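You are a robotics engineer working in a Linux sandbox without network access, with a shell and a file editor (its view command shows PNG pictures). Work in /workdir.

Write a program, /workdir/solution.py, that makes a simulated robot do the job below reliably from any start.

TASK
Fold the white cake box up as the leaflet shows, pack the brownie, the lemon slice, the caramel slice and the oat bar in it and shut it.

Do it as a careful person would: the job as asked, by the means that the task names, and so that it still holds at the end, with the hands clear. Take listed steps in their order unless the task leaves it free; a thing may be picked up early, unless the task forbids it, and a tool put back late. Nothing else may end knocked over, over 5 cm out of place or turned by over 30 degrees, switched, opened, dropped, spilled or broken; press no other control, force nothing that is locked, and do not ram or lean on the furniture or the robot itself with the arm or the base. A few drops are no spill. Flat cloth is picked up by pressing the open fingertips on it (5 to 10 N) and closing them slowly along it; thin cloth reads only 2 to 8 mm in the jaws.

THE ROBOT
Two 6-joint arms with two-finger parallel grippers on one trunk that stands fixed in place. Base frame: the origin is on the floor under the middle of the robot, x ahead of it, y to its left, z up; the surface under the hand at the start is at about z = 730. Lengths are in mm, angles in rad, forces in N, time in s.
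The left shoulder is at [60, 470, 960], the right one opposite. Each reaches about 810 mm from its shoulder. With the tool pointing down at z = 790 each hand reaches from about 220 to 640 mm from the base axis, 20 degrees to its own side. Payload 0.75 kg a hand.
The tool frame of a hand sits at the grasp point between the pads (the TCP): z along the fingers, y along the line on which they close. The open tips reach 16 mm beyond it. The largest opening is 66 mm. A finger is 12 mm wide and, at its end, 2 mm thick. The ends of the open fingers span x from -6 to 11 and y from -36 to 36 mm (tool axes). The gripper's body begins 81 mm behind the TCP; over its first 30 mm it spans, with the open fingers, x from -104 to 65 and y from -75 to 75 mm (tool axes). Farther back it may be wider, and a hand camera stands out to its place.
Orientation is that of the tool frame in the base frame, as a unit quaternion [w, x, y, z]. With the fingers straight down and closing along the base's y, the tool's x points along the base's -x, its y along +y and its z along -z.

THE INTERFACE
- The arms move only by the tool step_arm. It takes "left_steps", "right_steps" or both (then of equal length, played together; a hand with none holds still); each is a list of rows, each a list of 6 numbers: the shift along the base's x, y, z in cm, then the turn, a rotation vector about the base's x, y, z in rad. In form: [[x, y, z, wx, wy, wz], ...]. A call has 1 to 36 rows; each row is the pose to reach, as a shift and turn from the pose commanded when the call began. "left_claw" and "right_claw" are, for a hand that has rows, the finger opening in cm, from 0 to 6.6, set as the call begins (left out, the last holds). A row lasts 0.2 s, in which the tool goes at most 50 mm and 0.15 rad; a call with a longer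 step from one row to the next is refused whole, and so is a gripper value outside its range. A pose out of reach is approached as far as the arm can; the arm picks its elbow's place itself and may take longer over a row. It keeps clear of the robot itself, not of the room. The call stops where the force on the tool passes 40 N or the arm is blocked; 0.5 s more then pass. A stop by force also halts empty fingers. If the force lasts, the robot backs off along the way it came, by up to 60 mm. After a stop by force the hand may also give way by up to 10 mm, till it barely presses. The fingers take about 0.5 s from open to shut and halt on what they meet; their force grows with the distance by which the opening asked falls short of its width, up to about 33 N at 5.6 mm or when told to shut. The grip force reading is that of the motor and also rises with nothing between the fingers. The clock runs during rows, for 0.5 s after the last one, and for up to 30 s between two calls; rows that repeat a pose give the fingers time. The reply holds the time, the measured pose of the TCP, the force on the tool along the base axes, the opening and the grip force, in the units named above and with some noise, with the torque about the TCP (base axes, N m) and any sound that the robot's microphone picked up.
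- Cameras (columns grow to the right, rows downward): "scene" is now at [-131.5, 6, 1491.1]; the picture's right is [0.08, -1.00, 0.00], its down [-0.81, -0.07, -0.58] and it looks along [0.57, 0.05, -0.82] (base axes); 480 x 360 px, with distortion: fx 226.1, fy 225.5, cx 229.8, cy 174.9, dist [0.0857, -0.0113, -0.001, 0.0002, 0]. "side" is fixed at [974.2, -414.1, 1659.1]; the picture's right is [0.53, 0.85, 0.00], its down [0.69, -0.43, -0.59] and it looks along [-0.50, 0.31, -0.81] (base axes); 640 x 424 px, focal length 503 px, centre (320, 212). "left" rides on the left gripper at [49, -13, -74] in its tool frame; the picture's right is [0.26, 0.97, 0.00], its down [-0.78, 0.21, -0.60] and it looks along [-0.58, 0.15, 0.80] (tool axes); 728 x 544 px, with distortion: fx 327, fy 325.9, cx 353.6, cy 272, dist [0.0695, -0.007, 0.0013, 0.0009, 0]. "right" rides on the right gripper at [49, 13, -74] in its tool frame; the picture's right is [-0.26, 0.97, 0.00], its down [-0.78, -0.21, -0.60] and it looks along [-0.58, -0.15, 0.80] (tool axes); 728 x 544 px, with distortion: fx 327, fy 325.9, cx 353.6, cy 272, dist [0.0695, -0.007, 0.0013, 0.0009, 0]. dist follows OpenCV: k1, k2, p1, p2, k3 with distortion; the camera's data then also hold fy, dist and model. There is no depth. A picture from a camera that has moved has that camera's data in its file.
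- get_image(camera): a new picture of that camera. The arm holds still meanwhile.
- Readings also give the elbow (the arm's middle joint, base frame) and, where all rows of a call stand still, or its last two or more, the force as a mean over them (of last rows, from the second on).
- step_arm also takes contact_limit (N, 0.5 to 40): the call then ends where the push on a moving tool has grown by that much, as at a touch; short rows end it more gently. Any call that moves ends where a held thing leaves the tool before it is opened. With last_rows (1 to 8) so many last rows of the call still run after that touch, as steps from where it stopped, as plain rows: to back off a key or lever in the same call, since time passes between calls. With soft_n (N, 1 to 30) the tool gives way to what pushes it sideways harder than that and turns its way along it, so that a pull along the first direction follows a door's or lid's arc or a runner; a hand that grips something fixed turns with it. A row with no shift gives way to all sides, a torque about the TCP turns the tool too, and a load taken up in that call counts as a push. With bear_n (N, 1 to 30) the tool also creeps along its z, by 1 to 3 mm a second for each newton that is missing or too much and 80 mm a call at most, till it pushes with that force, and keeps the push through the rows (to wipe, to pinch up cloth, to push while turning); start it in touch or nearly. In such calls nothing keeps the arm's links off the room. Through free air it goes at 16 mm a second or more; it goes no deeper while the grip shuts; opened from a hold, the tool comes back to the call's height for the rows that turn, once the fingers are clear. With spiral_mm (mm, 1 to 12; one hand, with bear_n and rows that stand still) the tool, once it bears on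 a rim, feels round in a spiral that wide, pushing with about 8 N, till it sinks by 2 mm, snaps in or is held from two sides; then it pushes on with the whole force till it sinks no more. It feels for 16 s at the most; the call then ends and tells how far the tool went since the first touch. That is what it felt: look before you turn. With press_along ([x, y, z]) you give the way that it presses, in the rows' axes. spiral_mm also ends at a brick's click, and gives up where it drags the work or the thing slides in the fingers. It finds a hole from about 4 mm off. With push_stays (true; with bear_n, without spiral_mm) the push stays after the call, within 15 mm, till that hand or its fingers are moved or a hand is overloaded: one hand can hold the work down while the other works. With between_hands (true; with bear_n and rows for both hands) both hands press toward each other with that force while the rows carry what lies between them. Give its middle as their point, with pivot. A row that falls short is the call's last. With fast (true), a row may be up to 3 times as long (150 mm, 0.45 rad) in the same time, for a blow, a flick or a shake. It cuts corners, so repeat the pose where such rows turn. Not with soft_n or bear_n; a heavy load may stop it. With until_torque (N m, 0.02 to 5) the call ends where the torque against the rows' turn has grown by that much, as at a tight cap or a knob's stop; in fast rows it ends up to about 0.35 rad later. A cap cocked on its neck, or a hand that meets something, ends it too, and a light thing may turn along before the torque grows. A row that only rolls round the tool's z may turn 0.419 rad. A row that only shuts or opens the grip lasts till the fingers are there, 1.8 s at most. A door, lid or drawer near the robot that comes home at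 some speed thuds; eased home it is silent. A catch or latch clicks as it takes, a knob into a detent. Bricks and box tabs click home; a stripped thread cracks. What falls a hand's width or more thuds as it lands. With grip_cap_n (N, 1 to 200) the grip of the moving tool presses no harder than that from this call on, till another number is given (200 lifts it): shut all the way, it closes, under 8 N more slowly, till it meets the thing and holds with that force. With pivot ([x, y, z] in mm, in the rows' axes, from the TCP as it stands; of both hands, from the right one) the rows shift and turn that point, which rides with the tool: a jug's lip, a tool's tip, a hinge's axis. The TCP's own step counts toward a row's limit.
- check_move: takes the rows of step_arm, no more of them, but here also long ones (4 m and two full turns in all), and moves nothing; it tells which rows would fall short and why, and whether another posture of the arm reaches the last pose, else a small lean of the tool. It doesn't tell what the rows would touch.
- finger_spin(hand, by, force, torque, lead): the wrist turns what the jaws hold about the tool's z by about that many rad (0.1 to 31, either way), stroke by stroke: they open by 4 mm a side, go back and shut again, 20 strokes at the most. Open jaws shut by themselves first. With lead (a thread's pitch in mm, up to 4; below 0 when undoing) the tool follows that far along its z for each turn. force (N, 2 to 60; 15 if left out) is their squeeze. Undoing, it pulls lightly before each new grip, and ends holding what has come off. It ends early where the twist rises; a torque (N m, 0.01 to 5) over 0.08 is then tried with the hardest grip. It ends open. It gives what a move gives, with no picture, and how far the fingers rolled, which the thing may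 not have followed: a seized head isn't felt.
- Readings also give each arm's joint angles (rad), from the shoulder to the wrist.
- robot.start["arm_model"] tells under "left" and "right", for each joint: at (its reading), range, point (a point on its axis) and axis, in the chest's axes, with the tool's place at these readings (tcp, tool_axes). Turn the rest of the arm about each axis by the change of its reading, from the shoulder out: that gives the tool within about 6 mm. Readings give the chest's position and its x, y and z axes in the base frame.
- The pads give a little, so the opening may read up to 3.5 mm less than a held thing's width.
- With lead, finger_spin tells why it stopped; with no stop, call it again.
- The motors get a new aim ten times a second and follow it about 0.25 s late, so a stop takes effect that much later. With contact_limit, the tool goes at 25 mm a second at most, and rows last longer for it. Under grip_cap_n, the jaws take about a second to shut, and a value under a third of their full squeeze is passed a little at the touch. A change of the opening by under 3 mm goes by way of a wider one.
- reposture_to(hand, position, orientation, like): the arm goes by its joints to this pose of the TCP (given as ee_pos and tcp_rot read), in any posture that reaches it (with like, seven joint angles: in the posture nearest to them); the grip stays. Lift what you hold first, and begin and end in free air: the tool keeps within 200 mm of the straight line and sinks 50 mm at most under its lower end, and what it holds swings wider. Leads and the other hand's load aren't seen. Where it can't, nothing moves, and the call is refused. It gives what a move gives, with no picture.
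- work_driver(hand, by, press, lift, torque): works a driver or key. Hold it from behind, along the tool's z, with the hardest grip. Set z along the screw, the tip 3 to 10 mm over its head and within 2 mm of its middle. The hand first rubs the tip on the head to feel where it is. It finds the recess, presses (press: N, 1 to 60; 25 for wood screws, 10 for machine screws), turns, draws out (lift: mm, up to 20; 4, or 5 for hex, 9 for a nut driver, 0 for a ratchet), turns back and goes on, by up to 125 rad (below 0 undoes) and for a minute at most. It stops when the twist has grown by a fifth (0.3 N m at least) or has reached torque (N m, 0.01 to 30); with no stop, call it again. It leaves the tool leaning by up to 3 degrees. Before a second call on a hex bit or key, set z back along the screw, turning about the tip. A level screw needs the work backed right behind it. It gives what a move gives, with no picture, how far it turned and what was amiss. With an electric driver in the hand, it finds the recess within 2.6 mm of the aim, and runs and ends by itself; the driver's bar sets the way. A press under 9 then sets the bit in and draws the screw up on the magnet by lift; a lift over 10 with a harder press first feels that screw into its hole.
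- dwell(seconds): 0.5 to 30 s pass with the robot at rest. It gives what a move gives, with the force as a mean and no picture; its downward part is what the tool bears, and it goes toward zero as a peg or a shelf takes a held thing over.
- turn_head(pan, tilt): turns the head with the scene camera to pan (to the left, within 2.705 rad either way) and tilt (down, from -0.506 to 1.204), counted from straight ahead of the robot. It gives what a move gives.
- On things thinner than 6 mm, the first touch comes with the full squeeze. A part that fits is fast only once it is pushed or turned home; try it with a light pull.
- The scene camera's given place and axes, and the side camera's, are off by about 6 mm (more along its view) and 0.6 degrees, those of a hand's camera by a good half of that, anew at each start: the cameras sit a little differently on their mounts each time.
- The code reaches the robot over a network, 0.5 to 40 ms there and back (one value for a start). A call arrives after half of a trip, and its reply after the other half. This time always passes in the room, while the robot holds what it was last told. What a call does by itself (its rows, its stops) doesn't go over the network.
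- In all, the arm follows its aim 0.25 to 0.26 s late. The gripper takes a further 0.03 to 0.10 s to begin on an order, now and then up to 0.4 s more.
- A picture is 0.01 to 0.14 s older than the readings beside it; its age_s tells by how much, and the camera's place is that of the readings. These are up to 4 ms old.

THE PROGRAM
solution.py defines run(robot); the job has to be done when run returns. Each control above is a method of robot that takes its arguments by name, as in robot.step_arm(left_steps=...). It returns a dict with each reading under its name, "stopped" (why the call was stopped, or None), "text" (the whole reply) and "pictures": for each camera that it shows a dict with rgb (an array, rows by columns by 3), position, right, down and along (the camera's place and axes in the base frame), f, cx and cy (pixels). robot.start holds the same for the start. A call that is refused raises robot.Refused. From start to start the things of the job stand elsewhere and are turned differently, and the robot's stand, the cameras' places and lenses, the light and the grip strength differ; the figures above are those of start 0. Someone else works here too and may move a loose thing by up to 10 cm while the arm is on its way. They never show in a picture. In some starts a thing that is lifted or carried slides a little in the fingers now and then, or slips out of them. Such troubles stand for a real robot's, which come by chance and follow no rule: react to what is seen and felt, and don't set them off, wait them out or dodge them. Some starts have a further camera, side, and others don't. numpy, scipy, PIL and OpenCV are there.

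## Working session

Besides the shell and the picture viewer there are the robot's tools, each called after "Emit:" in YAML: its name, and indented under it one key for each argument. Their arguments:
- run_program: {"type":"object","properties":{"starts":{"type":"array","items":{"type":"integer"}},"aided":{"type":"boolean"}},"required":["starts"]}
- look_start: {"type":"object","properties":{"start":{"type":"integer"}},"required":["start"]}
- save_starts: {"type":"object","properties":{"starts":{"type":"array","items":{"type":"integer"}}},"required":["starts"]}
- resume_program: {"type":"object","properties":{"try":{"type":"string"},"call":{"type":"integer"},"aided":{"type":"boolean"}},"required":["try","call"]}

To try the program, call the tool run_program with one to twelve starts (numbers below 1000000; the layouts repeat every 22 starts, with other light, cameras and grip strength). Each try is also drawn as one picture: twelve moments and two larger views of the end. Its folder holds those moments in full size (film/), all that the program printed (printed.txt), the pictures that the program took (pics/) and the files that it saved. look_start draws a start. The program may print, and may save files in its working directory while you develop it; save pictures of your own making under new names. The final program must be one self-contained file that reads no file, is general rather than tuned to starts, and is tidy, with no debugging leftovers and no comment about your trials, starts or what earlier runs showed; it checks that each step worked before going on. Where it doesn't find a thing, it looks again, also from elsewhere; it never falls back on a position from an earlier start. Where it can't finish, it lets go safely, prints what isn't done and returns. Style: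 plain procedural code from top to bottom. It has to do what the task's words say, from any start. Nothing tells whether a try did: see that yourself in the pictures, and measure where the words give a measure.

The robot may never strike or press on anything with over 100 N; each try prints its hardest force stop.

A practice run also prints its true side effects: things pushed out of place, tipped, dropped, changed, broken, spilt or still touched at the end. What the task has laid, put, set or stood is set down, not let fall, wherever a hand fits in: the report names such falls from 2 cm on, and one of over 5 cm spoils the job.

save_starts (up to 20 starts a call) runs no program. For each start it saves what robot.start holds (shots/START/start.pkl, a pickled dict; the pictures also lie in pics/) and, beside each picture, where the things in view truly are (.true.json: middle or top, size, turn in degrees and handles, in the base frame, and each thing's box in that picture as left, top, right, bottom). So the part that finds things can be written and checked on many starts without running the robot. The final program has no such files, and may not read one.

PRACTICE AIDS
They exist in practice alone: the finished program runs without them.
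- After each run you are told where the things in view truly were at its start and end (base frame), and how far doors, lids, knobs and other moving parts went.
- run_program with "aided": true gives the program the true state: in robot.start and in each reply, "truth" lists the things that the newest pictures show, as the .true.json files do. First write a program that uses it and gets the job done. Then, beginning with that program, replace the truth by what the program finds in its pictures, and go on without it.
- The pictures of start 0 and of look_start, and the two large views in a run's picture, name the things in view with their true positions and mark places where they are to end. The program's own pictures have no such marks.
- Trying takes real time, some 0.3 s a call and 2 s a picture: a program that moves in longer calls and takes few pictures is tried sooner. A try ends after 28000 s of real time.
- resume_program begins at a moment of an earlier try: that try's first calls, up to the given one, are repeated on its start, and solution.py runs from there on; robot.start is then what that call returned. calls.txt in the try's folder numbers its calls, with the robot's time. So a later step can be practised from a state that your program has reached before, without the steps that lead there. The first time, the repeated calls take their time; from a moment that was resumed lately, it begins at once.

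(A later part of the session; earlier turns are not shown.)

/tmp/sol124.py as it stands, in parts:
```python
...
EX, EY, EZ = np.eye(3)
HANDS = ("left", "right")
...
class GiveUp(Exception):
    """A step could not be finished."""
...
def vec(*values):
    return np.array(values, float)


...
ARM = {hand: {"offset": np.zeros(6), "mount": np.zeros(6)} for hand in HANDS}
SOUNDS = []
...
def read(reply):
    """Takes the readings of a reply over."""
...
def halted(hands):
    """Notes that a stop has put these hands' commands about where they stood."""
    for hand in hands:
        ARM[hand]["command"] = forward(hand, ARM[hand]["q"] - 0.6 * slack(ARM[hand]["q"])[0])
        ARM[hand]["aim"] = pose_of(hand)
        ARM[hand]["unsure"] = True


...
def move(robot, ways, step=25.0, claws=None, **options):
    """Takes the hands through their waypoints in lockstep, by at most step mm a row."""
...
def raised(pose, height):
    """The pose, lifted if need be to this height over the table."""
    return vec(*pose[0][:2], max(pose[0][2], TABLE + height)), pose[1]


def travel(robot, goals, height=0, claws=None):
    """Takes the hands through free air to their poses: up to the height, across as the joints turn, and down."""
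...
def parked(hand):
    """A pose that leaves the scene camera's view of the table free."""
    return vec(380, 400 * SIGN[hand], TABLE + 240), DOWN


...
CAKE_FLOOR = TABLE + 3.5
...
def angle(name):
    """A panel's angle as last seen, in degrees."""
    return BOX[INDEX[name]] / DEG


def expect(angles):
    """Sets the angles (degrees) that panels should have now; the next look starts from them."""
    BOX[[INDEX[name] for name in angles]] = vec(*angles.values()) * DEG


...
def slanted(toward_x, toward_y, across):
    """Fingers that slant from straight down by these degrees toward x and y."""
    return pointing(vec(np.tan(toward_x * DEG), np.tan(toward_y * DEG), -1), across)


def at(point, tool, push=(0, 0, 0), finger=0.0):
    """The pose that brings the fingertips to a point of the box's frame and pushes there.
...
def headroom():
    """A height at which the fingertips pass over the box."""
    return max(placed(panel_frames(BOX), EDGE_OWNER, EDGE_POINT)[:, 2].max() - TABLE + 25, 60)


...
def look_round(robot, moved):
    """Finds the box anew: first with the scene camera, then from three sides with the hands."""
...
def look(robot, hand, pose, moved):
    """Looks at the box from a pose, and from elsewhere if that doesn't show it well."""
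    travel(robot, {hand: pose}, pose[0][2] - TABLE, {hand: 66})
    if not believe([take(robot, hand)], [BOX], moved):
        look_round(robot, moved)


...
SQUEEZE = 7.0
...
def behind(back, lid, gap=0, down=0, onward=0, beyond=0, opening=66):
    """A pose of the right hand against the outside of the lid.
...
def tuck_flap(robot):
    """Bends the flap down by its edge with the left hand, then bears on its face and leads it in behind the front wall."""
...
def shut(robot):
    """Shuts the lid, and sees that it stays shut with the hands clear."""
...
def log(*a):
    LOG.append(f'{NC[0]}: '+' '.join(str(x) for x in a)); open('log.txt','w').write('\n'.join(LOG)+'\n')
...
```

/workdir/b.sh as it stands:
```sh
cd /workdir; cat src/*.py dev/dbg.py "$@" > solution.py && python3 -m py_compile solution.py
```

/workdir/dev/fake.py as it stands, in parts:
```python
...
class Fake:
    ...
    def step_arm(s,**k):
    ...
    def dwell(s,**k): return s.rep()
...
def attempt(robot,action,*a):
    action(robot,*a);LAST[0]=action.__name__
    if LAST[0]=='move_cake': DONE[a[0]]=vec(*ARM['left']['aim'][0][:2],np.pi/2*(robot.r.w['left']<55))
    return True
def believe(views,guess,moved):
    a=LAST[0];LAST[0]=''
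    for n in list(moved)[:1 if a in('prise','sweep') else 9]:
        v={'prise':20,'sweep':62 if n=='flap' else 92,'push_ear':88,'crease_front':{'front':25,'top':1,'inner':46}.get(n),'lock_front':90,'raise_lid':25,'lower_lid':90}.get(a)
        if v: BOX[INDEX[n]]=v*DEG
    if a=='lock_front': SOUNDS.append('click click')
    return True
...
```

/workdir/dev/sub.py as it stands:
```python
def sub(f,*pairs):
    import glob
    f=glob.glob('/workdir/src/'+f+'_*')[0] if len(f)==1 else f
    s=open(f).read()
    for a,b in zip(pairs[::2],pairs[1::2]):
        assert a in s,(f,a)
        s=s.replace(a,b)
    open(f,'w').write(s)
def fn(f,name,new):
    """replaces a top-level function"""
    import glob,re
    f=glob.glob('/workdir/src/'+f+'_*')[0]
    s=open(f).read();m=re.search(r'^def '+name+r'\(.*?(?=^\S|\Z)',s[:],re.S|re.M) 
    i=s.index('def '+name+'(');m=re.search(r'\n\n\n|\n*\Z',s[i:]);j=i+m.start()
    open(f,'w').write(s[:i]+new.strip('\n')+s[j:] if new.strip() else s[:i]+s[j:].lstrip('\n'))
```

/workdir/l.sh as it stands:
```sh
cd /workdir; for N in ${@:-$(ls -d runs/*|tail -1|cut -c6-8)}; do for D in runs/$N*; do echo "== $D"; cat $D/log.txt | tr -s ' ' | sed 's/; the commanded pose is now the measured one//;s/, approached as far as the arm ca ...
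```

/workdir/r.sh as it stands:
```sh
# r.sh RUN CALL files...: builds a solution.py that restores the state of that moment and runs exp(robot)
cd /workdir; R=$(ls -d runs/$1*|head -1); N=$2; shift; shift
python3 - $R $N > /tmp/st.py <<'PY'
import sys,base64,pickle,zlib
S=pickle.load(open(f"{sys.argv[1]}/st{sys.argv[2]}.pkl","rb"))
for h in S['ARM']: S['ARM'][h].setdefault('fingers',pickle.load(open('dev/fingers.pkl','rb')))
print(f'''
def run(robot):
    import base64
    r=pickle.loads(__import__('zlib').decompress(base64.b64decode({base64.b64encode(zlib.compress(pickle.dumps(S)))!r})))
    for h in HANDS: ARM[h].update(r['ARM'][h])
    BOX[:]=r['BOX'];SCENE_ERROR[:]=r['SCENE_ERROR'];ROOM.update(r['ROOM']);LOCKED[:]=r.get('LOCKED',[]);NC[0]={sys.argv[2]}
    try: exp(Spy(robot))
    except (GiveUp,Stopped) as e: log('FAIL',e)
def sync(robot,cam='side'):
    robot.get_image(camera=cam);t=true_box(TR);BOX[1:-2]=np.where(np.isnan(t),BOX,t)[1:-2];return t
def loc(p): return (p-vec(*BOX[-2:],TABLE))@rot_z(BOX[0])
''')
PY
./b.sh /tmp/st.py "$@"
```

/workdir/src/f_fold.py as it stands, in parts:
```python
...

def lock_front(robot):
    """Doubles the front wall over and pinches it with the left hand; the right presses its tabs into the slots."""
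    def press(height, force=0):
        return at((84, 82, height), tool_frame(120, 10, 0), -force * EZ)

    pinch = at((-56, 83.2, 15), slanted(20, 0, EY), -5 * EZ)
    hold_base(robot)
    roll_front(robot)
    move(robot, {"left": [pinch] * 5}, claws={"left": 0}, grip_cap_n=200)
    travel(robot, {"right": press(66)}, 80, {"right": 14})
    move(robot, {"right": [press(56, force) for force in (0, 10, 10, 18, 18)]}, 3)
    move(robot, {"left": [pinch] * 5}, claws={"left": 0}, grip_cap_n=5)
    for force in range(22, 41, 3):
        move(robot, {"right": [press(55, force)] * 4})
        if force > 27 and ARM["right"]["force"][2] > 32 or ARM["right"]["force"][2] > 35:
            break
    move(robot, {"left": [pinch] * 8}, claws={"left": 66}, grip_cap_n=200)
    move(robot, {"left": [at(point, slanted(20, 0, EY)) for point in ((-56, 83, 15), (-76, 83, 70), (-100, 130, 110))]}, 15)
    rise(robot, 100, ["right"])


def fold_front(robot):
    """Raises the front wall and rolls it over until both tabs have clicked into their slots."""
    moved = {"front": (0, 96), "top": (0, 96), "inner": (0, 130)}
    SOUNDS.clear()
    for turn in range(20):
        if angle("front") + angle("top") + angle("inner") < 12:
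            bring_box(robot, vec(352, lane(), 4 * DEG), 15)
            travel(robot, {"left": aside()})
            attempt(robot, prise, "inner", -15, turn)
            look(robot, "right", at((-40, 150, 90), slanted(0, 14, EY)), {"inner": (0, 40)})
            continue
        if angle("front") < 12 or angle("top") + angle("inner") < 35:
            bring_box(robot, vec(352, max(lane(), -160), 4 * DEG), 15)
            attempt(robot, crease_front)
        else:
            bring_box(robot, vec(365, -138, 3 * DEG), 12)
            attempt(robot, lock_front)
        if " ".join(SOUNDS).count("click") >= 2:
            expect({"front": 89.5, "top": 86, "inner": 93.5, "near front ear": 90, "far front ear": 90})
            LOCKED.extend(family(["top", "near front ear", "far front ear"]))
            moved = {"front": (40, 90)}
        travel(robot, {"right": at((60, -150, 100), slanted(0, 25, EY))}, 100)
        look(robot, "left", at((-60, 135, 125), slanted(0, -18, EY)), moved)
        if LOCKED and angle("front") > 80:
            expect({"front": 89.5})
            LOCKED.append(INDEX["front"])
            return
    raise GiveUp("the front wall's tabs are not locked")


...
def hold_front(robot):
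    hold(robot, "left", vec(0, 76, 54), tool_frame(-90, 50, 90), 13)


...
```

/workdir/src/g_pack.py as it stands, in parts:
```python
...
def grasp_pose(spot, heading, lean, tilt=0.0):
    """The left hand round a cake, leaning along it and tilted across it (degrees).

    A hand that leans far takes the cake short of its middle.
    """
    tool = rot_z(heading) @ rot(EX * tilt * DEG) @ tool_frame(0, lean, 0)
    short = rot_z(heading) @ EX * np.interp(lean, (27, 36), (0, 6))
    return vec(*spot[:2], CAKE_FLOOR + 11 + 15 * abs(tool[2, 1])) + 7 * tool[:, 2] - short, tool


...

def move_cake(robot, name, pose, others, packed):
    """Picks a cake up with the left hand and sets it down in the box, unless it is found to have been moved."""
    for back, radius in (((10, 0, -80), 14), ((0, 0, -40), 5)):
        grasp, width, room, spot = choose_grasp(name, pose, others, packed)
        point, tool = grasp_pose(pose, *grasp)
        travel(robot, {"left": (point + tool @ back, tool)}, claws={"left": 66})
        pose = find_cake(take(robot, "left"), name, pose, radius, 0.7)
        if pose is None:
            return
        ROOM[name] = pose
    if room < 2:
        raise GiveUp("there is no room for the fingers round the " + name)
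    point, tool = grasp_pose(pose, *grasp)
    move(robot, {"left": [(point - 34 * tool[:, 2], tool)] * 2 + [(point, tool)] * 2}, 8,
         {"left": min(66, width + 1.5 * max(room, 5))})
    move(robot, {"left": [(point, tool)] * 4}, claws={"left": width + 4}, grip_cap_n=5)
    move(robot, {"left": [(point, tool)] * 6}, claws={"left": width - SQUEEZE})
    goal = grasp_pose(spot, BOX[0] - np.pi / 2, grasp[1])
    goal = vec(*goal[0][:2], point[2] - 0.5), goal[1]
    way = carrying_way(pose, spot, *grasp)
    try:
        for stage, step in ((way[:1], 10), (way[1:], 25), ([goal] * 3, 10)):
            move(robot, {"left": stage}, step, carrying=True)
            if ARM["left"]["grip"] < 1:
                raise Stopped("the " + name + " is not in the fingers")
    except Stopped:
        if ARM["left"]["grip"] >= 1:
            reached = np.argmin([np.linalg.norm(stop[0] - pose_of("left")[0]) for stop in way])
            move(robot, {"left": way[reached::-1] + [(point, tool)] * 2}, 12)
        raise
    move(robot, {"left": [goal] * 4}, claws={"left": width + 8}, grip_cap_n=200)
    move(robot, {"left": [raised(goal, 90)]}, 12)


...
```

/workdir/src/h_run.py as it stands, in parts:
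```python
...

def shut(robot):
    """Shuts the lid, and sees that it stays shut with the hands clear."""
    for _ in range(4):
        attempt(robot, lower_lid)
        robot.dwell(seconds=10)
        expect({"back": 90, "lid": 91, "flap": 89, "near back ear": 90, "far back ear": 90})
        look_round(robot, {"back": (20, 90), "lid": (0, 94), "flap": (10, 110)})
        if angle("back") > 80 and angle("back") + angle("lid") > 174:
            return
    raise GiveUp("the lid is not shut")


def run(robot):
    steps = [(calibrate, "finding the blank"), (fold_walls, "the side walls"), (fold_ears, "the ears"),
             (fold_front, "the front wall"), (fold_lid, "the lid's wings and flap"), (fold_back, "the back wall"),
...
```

```bash
cd /workdir && ./l.sh
```

```text
== runs/147_start232
391: time_s: 1093.3
left_ee_pos: [333.6, 253.6, 751.2]
left_tcp_rot: [0.085, 0.813, 0.555, -0.156]
left_wrist_force: [1.0, -0.3, 1.3]
left_mean force: [1.23, -0.49, 1.43]
left_torque: [-0.01, 0.08, 0.0]
left_width: 43.7
left_grip_force: 0.1
left_joint angles: [0.468, 0.483, 0.0, 2.135, 0.639, 0.627, -2.019]
left_elbow: [230.7, 384.0, 1199.5]
right_ee_pos: [389.5, -391.0, 989.9]
right_tcp_rot: [0.019, 0.005, 0.999, 0.037]
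right_wrist_force: [1.5, 0.0, 0.8]
right_mean force: [0.32, 0.18, -0.02]
right_torque: [0.0, 0.0, -0.05]
right_width: 66.0
right_grip_force: 0.0
right_joint angles: [0.195, -0.073, 0.0, 1.895, 0.07, 1.269, 0.187]
right_elbow: [97.6, -464.8, 1263.7]
left joints allow a turn about 
392: 33.5 5.1 [1.6, -0.6, 0.5] [333.3, 253.5, 751.3]
393: [([335.0, 254.0, 745.0], 66.0, 0, [64.0, 38.0, 22.0])]
394: 32.7 3.0 [1.5, -0.2, 3.3] [333.3, 253.4, 751.3]
395: [([335.0, 254.0, 745.0], 66.0, 0, [64.0, 38.0, 22.0])]
396: 32.7 3.9 [0.6, -0.1, 3.7] [333.3, 253.4, 751.2]
397: [([335.0, 254.0, 745.0], 66.0, 0, [64.0, 38.0, 22.0])]
398: 32.7 3.3 [1.4, 0.6, 4.0] [333.3, 253.3, 751.2]
399: [([335.0, 254.0, 745.0], 66.0, 0, [64.0, 38.0, 22.0])]
400: 32.7 3.7 [0.6, -0.1, 3.7] [333.3, 253.3, 751.2]
401: [([335.0, 254.0, 745.0], 66.0, 0, [64.0, 38.0, 22.0])]
```

```bash
cd /workdir && cat > /tmp/k.py <<'EOF'
def exp(robot):
    NC[0]=391
    z=[[0]*6]
    def go(**k):
        r=robot.step_arm(**k);log(r['time_s'],r['left_width'],r['left_grip_force'],r['left_wrist_force'],r['left_ee_pos'])
    go(left_steps=z*6,left_claw=3.1)
    go(left_steps=z,right_steps=z)
    go(left_steps=z)
    go(left_steps=z,grip_cap_n=200)
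EOF
./r.sh 146_start232 385 /tmp/k.py
```

```text
(no output)
```

Emit:
resume_program:
  try: "146_start232"
  call: 391
  aided: true

```text
start 232: the program ran to its end; ended at 1098 s after 4 calls; force stops 0; side effects: bake tray is still touched; caramel slice is still touched; picture: runs/148_start232/film.png
truly, at the start (base frame, mm): white cake box middle [413.0, -114.0, 731.0], turned -161.0 degrees; brownie middle [475.0, 212.0, 746.0], turned 73.0 degrees; white cake box inside top [413.0, -115.0, 733.0], turned -161.0 degrees; lemon slice middle [405.0, 230.0, 744.0], turned 68.0 degrees; caramel slice middle [337.0, 254.0, 745.0], turned 66.0 degrees; oat bar middle [272.0, 285.0, 745.0], turned 72.0 degrees; white cake box front wall middle [375.0, -8.0, 731.0], turned to -0.0 degrees (shut 90.0, open 0.0); white cake box wall top middle [366.0, 19.0, 731.0], turned to -0.0 degrees (shut 90.0, open 0.0); white cake box inner wall middle [357.0, 46.0, 731.0], turned to -0.0 degrees (shut 90.0, open 0.0); white cake box right front ear middle [256.0, -49.0, 731.0], turned to -0.0 degrees (shut 90.0, open 0.0); white cake box right side middle [292.0, -156.0, 731.0], turned to 0.0 degrees (shut 90.0, open 0.0); chimney biscuit middle [418.0, 478.0, 766.0], turned -90.0 degrees; forked tree biscuit middle [466.0, 478.0, 776.0], turned -90.0 degrees; white cake box left front ear middle [495.0, 34.0, 731.0], turned to -0.0 degrees (shut 90.0, open 0.0); small steel tray middle [372.0, 246.0, 735.0], turned 70.0 degrees; forked tree biscuit middle [514.0, 478.0, 776.0], turned -90.0 degrees
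truly, at the end (base frame, mm): white cake box middle [388.0, -41.0, 731.0], turned -179.0 degrees; brownie middle [335.0, 3.0, 745.0], turned 91.0 degrees; white cake box inside top [388.0, -43.0, 733.0], turned -179.0 degrees; lemon slice middle [337.0, -84.0, 743.0], turned 91.0 degrees; caramel slice middle [335.0, 254.0, 745.0], turned 66.0 degrees; oat bar middle [272.0, 285.0, 745.0], turned 72.0 degrees; small steel tray middle [372.0, 246.0, 735.0], turned 70.0 degrees; white cake box lid flap middle [391.0, -324.0, 841.0], turned to 61.3 degrees (shut 90.0, open 0.0); white cake box front wall middle [387.0, 46.0, 757.0], turned to 89.4 degrees (shut 90.0, open 0.0); white cake box wall top middle [387.0, 43.0, 783.0], turned to 89.0 degrees (shut 90.0, open 0.0); white cake box inner wall middle [387.0, 39.0, 758.0], turned to 90.2 degrees (shut 90.0, open 0.0); chimney biscuit middle [418.0, 478.0, 766.0], turned -90.0 degrees; white cake box lid middle [390.0, -248.0, 787.0], turned to -1.9 degrees (shut 90.0, open 0.0); white cake box right lid wing middle [294.0, -244.0, 806.0], turned to 91.0 degrees (shut 90.0, open 0.0); white cake box left lid wing middle [487.0, -242.0, 806.0], turned to 90.1 degrees (shut 90.0, open 0.0); forked tree biscuit middle [466.0, 478.0, 776.0], turned -90.0 degrees
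truly, parts that move: white cake box front wall turns from 90 (shut) to 0 (open) degrees: -0 at the start, -0 to 89.4 on the way, 89.4 at the end; white cake box wall top turns from 90 (shut) to 0 (open) degrees: -0 at the start, -0 to 89 on the way, 89 at the end; white cake box inner wall turns from 90 (shut) to 0 (open) degrees: -0 at the start, -0 to 90.2 on the way, 90.2 at the end; white cake box right front ear turns from 90 (shut) to 0 (open) degrees: -0 at the start, -0 to -0 on the way, -0 at the end; white cake box right side turns from 90 (shut) to 0 (open) degrees: 0 at the start, 0 to 0 on the way, 0 at the end; white cake box left front ear turns from 90 (shut) to 0 (open) degrees: -0 at the start, -0 to -0 on the way, -0 at the end; white cake box lid flap turns from 90 (shut) to 0 (open) degrees: 61.3 at the start, 61.3 to 61.3 on the way, 61.3 at the end; white cake box lid turns from 90 (shut) to 0 (open) degrees: -1.9 at the start, -1.9 to -1.9 on the way, -1.9 at the end
```

```bash
cd /workdir && ./l.sh
```

```text
== runs/148_start232
392: 1095.4 32.7 3.5 [1.6, 0.0, 2.4] [333.3, 253.4, 751.3]
393: 1096.1 32.7 3.6 [1.1, 0.4, 2.1] [333.3, 253.3, 751.2]
394: 1096.9 32.7 3.9 [-0.2, -1.2, 3.7] [333.3, 253.3, 751.2]
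395: 1098.1 31.2 5.4 [0.3, 0.4, 3.7] [333.2, 253.7, 751.1]
```

```bash
cd /workdir && cat > /tmp/k.py <<'EOF'
def exp(robot):
    t=robot.start['text'];log([l for l in t.splitlines() if not l.startswith(('right','chest','head'))])
    r=robot.step_arm(left_steps=[[0]*6]);log(r['time_s'],r['left_width'],r['left_grip_force'],r['left_wrist_force'],r['left_ee_pos'])
    r=robot.get_image(camera='left');log([(t['centre'],t['yaw'],t['tilt']) for t in r['truth'] if 'caramel' in t['name']])
EOF
./r.sh 146_start232 385 /tmp/k.py
```

```text
(no output)
```

Emit:
resume_program:
  try: "146_start232"
  call: 392
  aided: true

```text
start 232: the program ran to its end; ended at 1097 s after 2 calls; force stops 0; side effects: caramel slice broken; caramel slice is still touched; picture: runs/149_start232/film.png
truly, at the start (base frame, mm): white cake box middle [413.0, -114.0, 731.0], turned -161.0 degrees; brownie middle [475.0, 212.0, 746.0], turned 73.0 degrees; white cake box inside top [413.0, -115.0, 733.0], turned -161.0 degrees; lemon slice middle [405.0, 230.0, 744.0], turned 68.0 degrees; caramel slice middle [337.0, 254.0, 745.0], turned 66.0 degrees; oat bar middle [272.0, 285.0, 745.0], turned 72.0 degrees; white cake box front wall middle [375.0, -8.0, 731.0], turned to -0.0 degrees (shut 90.0, open 0.0); white cake box wall top middle [366.0, 19.0, 731.0], turned to -0.0 degrees (shut 90.0, open 0.0); white cake box inner wall middle [357.0, 46.0, 731.0], turned to -0.0 degrees (shut 90.0, open 0.0); white cake box right front ear middle [256.0, -49.0, 731.0], turned to -0.0 degrees (shut 90.0, open 0.0); white cake box right side middle [292.0, -156.0, 731.0], turned to 0.0 degrees (shut 90.0, open 0.0); chimney biscuit middle [418.0, 478.0, 766.0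], turned -90.0 degrees; forked tree biscuit middle [466.0, 478.0, 776.0], turned -90.0 degrees; white cake box left front ear middle [495.0, 34.0, 731.0], turned to -0.0 degrees (shut 90.0, open 0.0); small steel tray middle [372.0, 246.0, 735.0], turned 70.0 degrees; forked tree biscuit middle [514.0, 478.0, 776.0], turned -90.0 degrees
truly, at the end (base frame, mm): white cake box middle [388.0, -41.0, 731.0], turned -179.0 degrees; brownie middle [335.0, 3.0, 745.0], turned 91.0 degrees; white cake box inside top [388.0, -43.0, 733.0], turned -179.0 degrees; lemon slice middle [337.0, -84.0, 743.0], turned 91.0 degrees; caramel slice middle [339.0, 255.0, 745.0], turned 67.0 degrees; oat bar middle [272.0, 285.0, 745.0], turned 72.0 degrees; small steel tray middle [372.0, 246.0, 735.0], turned 70.0 degrees; white cake box lid flap middle [391.0, -324.0, 841.0], turned to 61.3 degrees (shut 90.0, open 0.0); white cake box front wall middle [387.0, 46.0, 757.0], turned to 89.4 degrees (shut 90.0, open 0.0); white cake box wall top middle [387.0, 43.0, 783.0], turned to 89.0 degrees (shut 90.0, open 0.0); white cake box inner wall middle [387.0, 39.0, 758.0], turned to 90.2 degrees (shut 90.0, open 0.0); chimney biscuit middle [418.0, 478.0, 766.0], turned -90.0 degrees; white cake box lid middle [390.0, -248.0, 787.0], turned to -1.9 degrees (shut 90.0, open 0.0); white cake box right lid wing middle [294.0, -244.0, 806.0], turned to 91.0 degrees (shut 90.0, open 0.0); white cake box left lid wing middle [487.0, -242.0, 806.0], turned to 90.1 degrees (shut 90.0, open 0.0); forked tree biscuit middle [466.0, 478.0, 776.0], turned -90.0 degrees
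truly, parts that move: white cake box front wall turns from 90 (shut) to 0 (open) degrees: -0 at the start, -0 to 89.4 on the way, 89.4 at the end; white cake box wall top turns from 90 (shut) to 0 (open) degrees: -0 at the start, -0 to 89 on the way, 89 at the end; white cake box inner wall turns from 90 (shut) to 0 (open) degrees: -0 at the start, -0 to 90.2 on the way, 90.2 at the end; white cake box right front ear turns from 90 (shut) to 0 (open) degrees: -0 at the start, -0 to -0 on the way, -0 at the end; white cake box right side turns from 90 (shut) to 0 (open) degrees: 0 at the start, 0 to 0 on the way, 0 at the end; white cake box left front ear turns from 90 (shut) to 0 (open) degrees: -0 at the start, -0 to -0 on the way, -0 at the end; white cake box lid flap turns from 90 (shut) to 0 (open) degrees: 61.3 at the start, 61.3 to 61.3 on the way, 61.3 at the end; white cake box lid turns from 90 (shut) to 0 (open) degrees: -1.9 at the start, -1.9 to -1.9 on the way, -1.9 at the end
```

```bash
cd /workdir && cat runs/149*/log.txt
```

```text
385: ['time_s: 1096.0', 'left_ee_pos: [337.6, 254.2, 752.1]', 'left_tcp_rot: [0.086, 0.81, 0.56, -0.153]', 'left_wrist_force: [1.3, -0.2, 0.6]', 'left_mean force: [-3.04, 1.15, 0.75]', 'left_torque: [-0.01, 0.1, -0.01]', 'left_width: 30.8', 'left_grip_force: 0.9', 'left_joint angles: [0.464, 0.483, 0.0, 2.126, 0.628, 0.627, -2.0]', 'left_elbow: [231.7, 385.0, 1199.5]', "left joints allow a turn about the tool's z of: [1.047, -5.061]", 'stopped in row 6 (left hand): the held thing left the tool; the commanded pose is now the measured one']
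386: 1096.7 31.0 1.7 [1.0, 0.4, 0.4] [337.6, 254.2, 752.1]
387: [([339.0, 255.0, 745.0], 67.0, 0)]
```

```bash
cd /workdir && python3 - <<'EOF'
import sys;sys.path.insert(0,'dev')
from sub import *
sub('g','''    return vec(*spot[:2], CAKE_FLOOR + 11 + 15 * abs(tool[2, 1])) + 7 * tool[:, 2] - short, tool
''','''    return vec(*(spot[:2] + 6 * tool[:2, 2]), CAKE_FLOOR + 5.5 + abs(tool[2]) @ (7, 20, 0)) - short, tool
''','''    move(robot, {"left": [(point, tool)] * 6}, claws={"left": width - SQUEEZE})
''','''    set_jaws(robot, width - SQUEEZE)
''','''    move(robot, {"left": [goal] * 4}, claws={"left": width + 8}, grip_cap_n=200)
    move(robot, {"left": [raised(goal, 90)]}, 12)
''','''    set_jaws(robot, width + 8)
    move(robot, {"left": [raised(goal, 90)]}, 12, grip_cap_n=200)
''','''def move_cake(''','''def set_jaws(robot, opening):
    """Moves the left fingers while the arm stays quite still."""
    reply = robot.step_arm(left_steps=[[0] * 6] * 7, left_claw=opening / 10)
    read(reply)
    if reply["stopped"]:
        halted(HANDS)


def move_cake(''')
sub('f','''        if force > 27 and ARM["right"]["force"][2] > 32 or ARM["right"]["force"][2] > 35:
            break
''','''        if force > 27 and ARM["right"]["force"][2] > 32 or ARM["right"]["force"][2] > 35:
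            break
''')
EOF
grep -n "heard\|STOP" runs/146_start22[678]/log.txt | cut -c1-120; cat dev/e1.py | head -30
```

```text
runs/146_start226/log.txt:44:220: heard: click, click
runs/146_start227/log.txt:47:235: heard: click, click
runs/146_start228/log.txt:49:240: heard: click, click
runs/146_start228/log.txt:50:245: STOP stopped in row 3 (right hand): the force on the tool passed its limit at 42 N (th
def exp(robot):
    WATCH[0]='F T I Efn Eff x y';TRACE.append('left');SOUNDS.clear()
    lock_front(robot)
```

```bash
cd /workdir && python3 - <<'EOF'
import sys;sys.path.insert(0,'dev')
from sub import *
sub('f','''        if force > 27 and ARM["right"]["force"][2] > 32 or ARM["right"]["force"][2] > 35:
            break
''','''        felt = ARM["right"]["force"][2]
        if felt > 35 or force > 27 and (felt > 32 or tabs_clicked()):
            break
''','''        if " ".join(SOUNDS).count("click") >= 2:
''','''        if tabs_clicked():
''','''def lock_front(''','''def tabs_clicked():
    return " ".join(SOUNDS).count("click") >= 2


def lock_front(''')
fn('h','lower_lid','''def press_lid(robot):
    """Presses the tucked-in lid home with the right hand, which stands over it, and takes the hand away."""
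    move(robot, {"right": [behind(90, fold, 0, 15, 2) for fold in range(84, 93)]}, 6)
    robot.dwell(seconds=10)
    move(robot, {"right": [behind(90, 90), behind(90, 90, 80, beyond=-60), behind(90, 90, 150, beyond=-120)]}, 8)


def lower_lid(robot):
    """Swings the lid over with the right hand, tucks its flap in and presses it home."""
    back, lid = angle("back"), min(angle("lid"), 55)
    if back + angle("lid") > 168:
        travel(robot, {"right": behind(90, 80, 15)}, headroom(), {"right": 66})
    else:
        hold_front(robot)
        travel(robot, {"right": behind(back, lid, 25, beyond=35, opening=0)}, headroom(), {"right": 0})
        move(robot, {"right": [behind(fold, lid, gap, opening=0) for fold, gap in np.linspace((back, 18), (90, 0), 12)]}, 15)
        move(robot, {"right": [behind(90, lid)] * 2}, 35, {"right": 66})
        move(robot, {"right": [behind(90, fold) for fold in np.linspace(lid, 60, 12)] + [behind(90, 60, 0, 9, 2)] * 2}, 8)
        tuck_flap(robot)
    press_lid(robot)
''')
fn('h','shut','''def shut(robot):
    """Shuts the lid, and sees that it stays shut with the hands clear."""
    for _ in range(4):
        attempt(robot, lower_lid)
        robot.dwell(seconds=10)
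        expect({"back": 90, "lid": 91, "flap": 89, "near back ear": 90, "far back ear": 90})
        look_round(robot, {"back": (20, 90), "lid": (0, 94), "flap": (10, 110)})
        if angle("back") > 80 and angle("back") + angle("lid") > 168:
            look(robot, "right", at((-40, 10, 120), slanted(10, 0, EY)), {"lid": (75, 94)})
            travel(robot, {"right": parked("right")}, 150)
            if angle("back") + angle("lid") > 176:
                return
    raise GiveUp("the lid is not shut")
''')
EOF
./b.sh; timeout 550 python3 dev/fake.py 14 2>&1 | tail -22
```

```text
14 dry 373 3291 373: The box is folded, packed and shut.
left pitch hold<fold_panel 1.01 14
left low hold<fold_panel -0.18 14
left pitch rise<fold_walls 1.01 14
gap sweep<fold_panel -28.77 14
right roll push_ear<fold_ears 2.86 14
right reach prise<fold_front 572.6 14
right reach look<fold_front 577.04 14
gap lock_front<fold_front -9.45 14
left reach move_cake<pack 591.29 14
left reach set_jaws<move_cake 586.1 14
left reach cakes_in_box<pack 593.96 14
```

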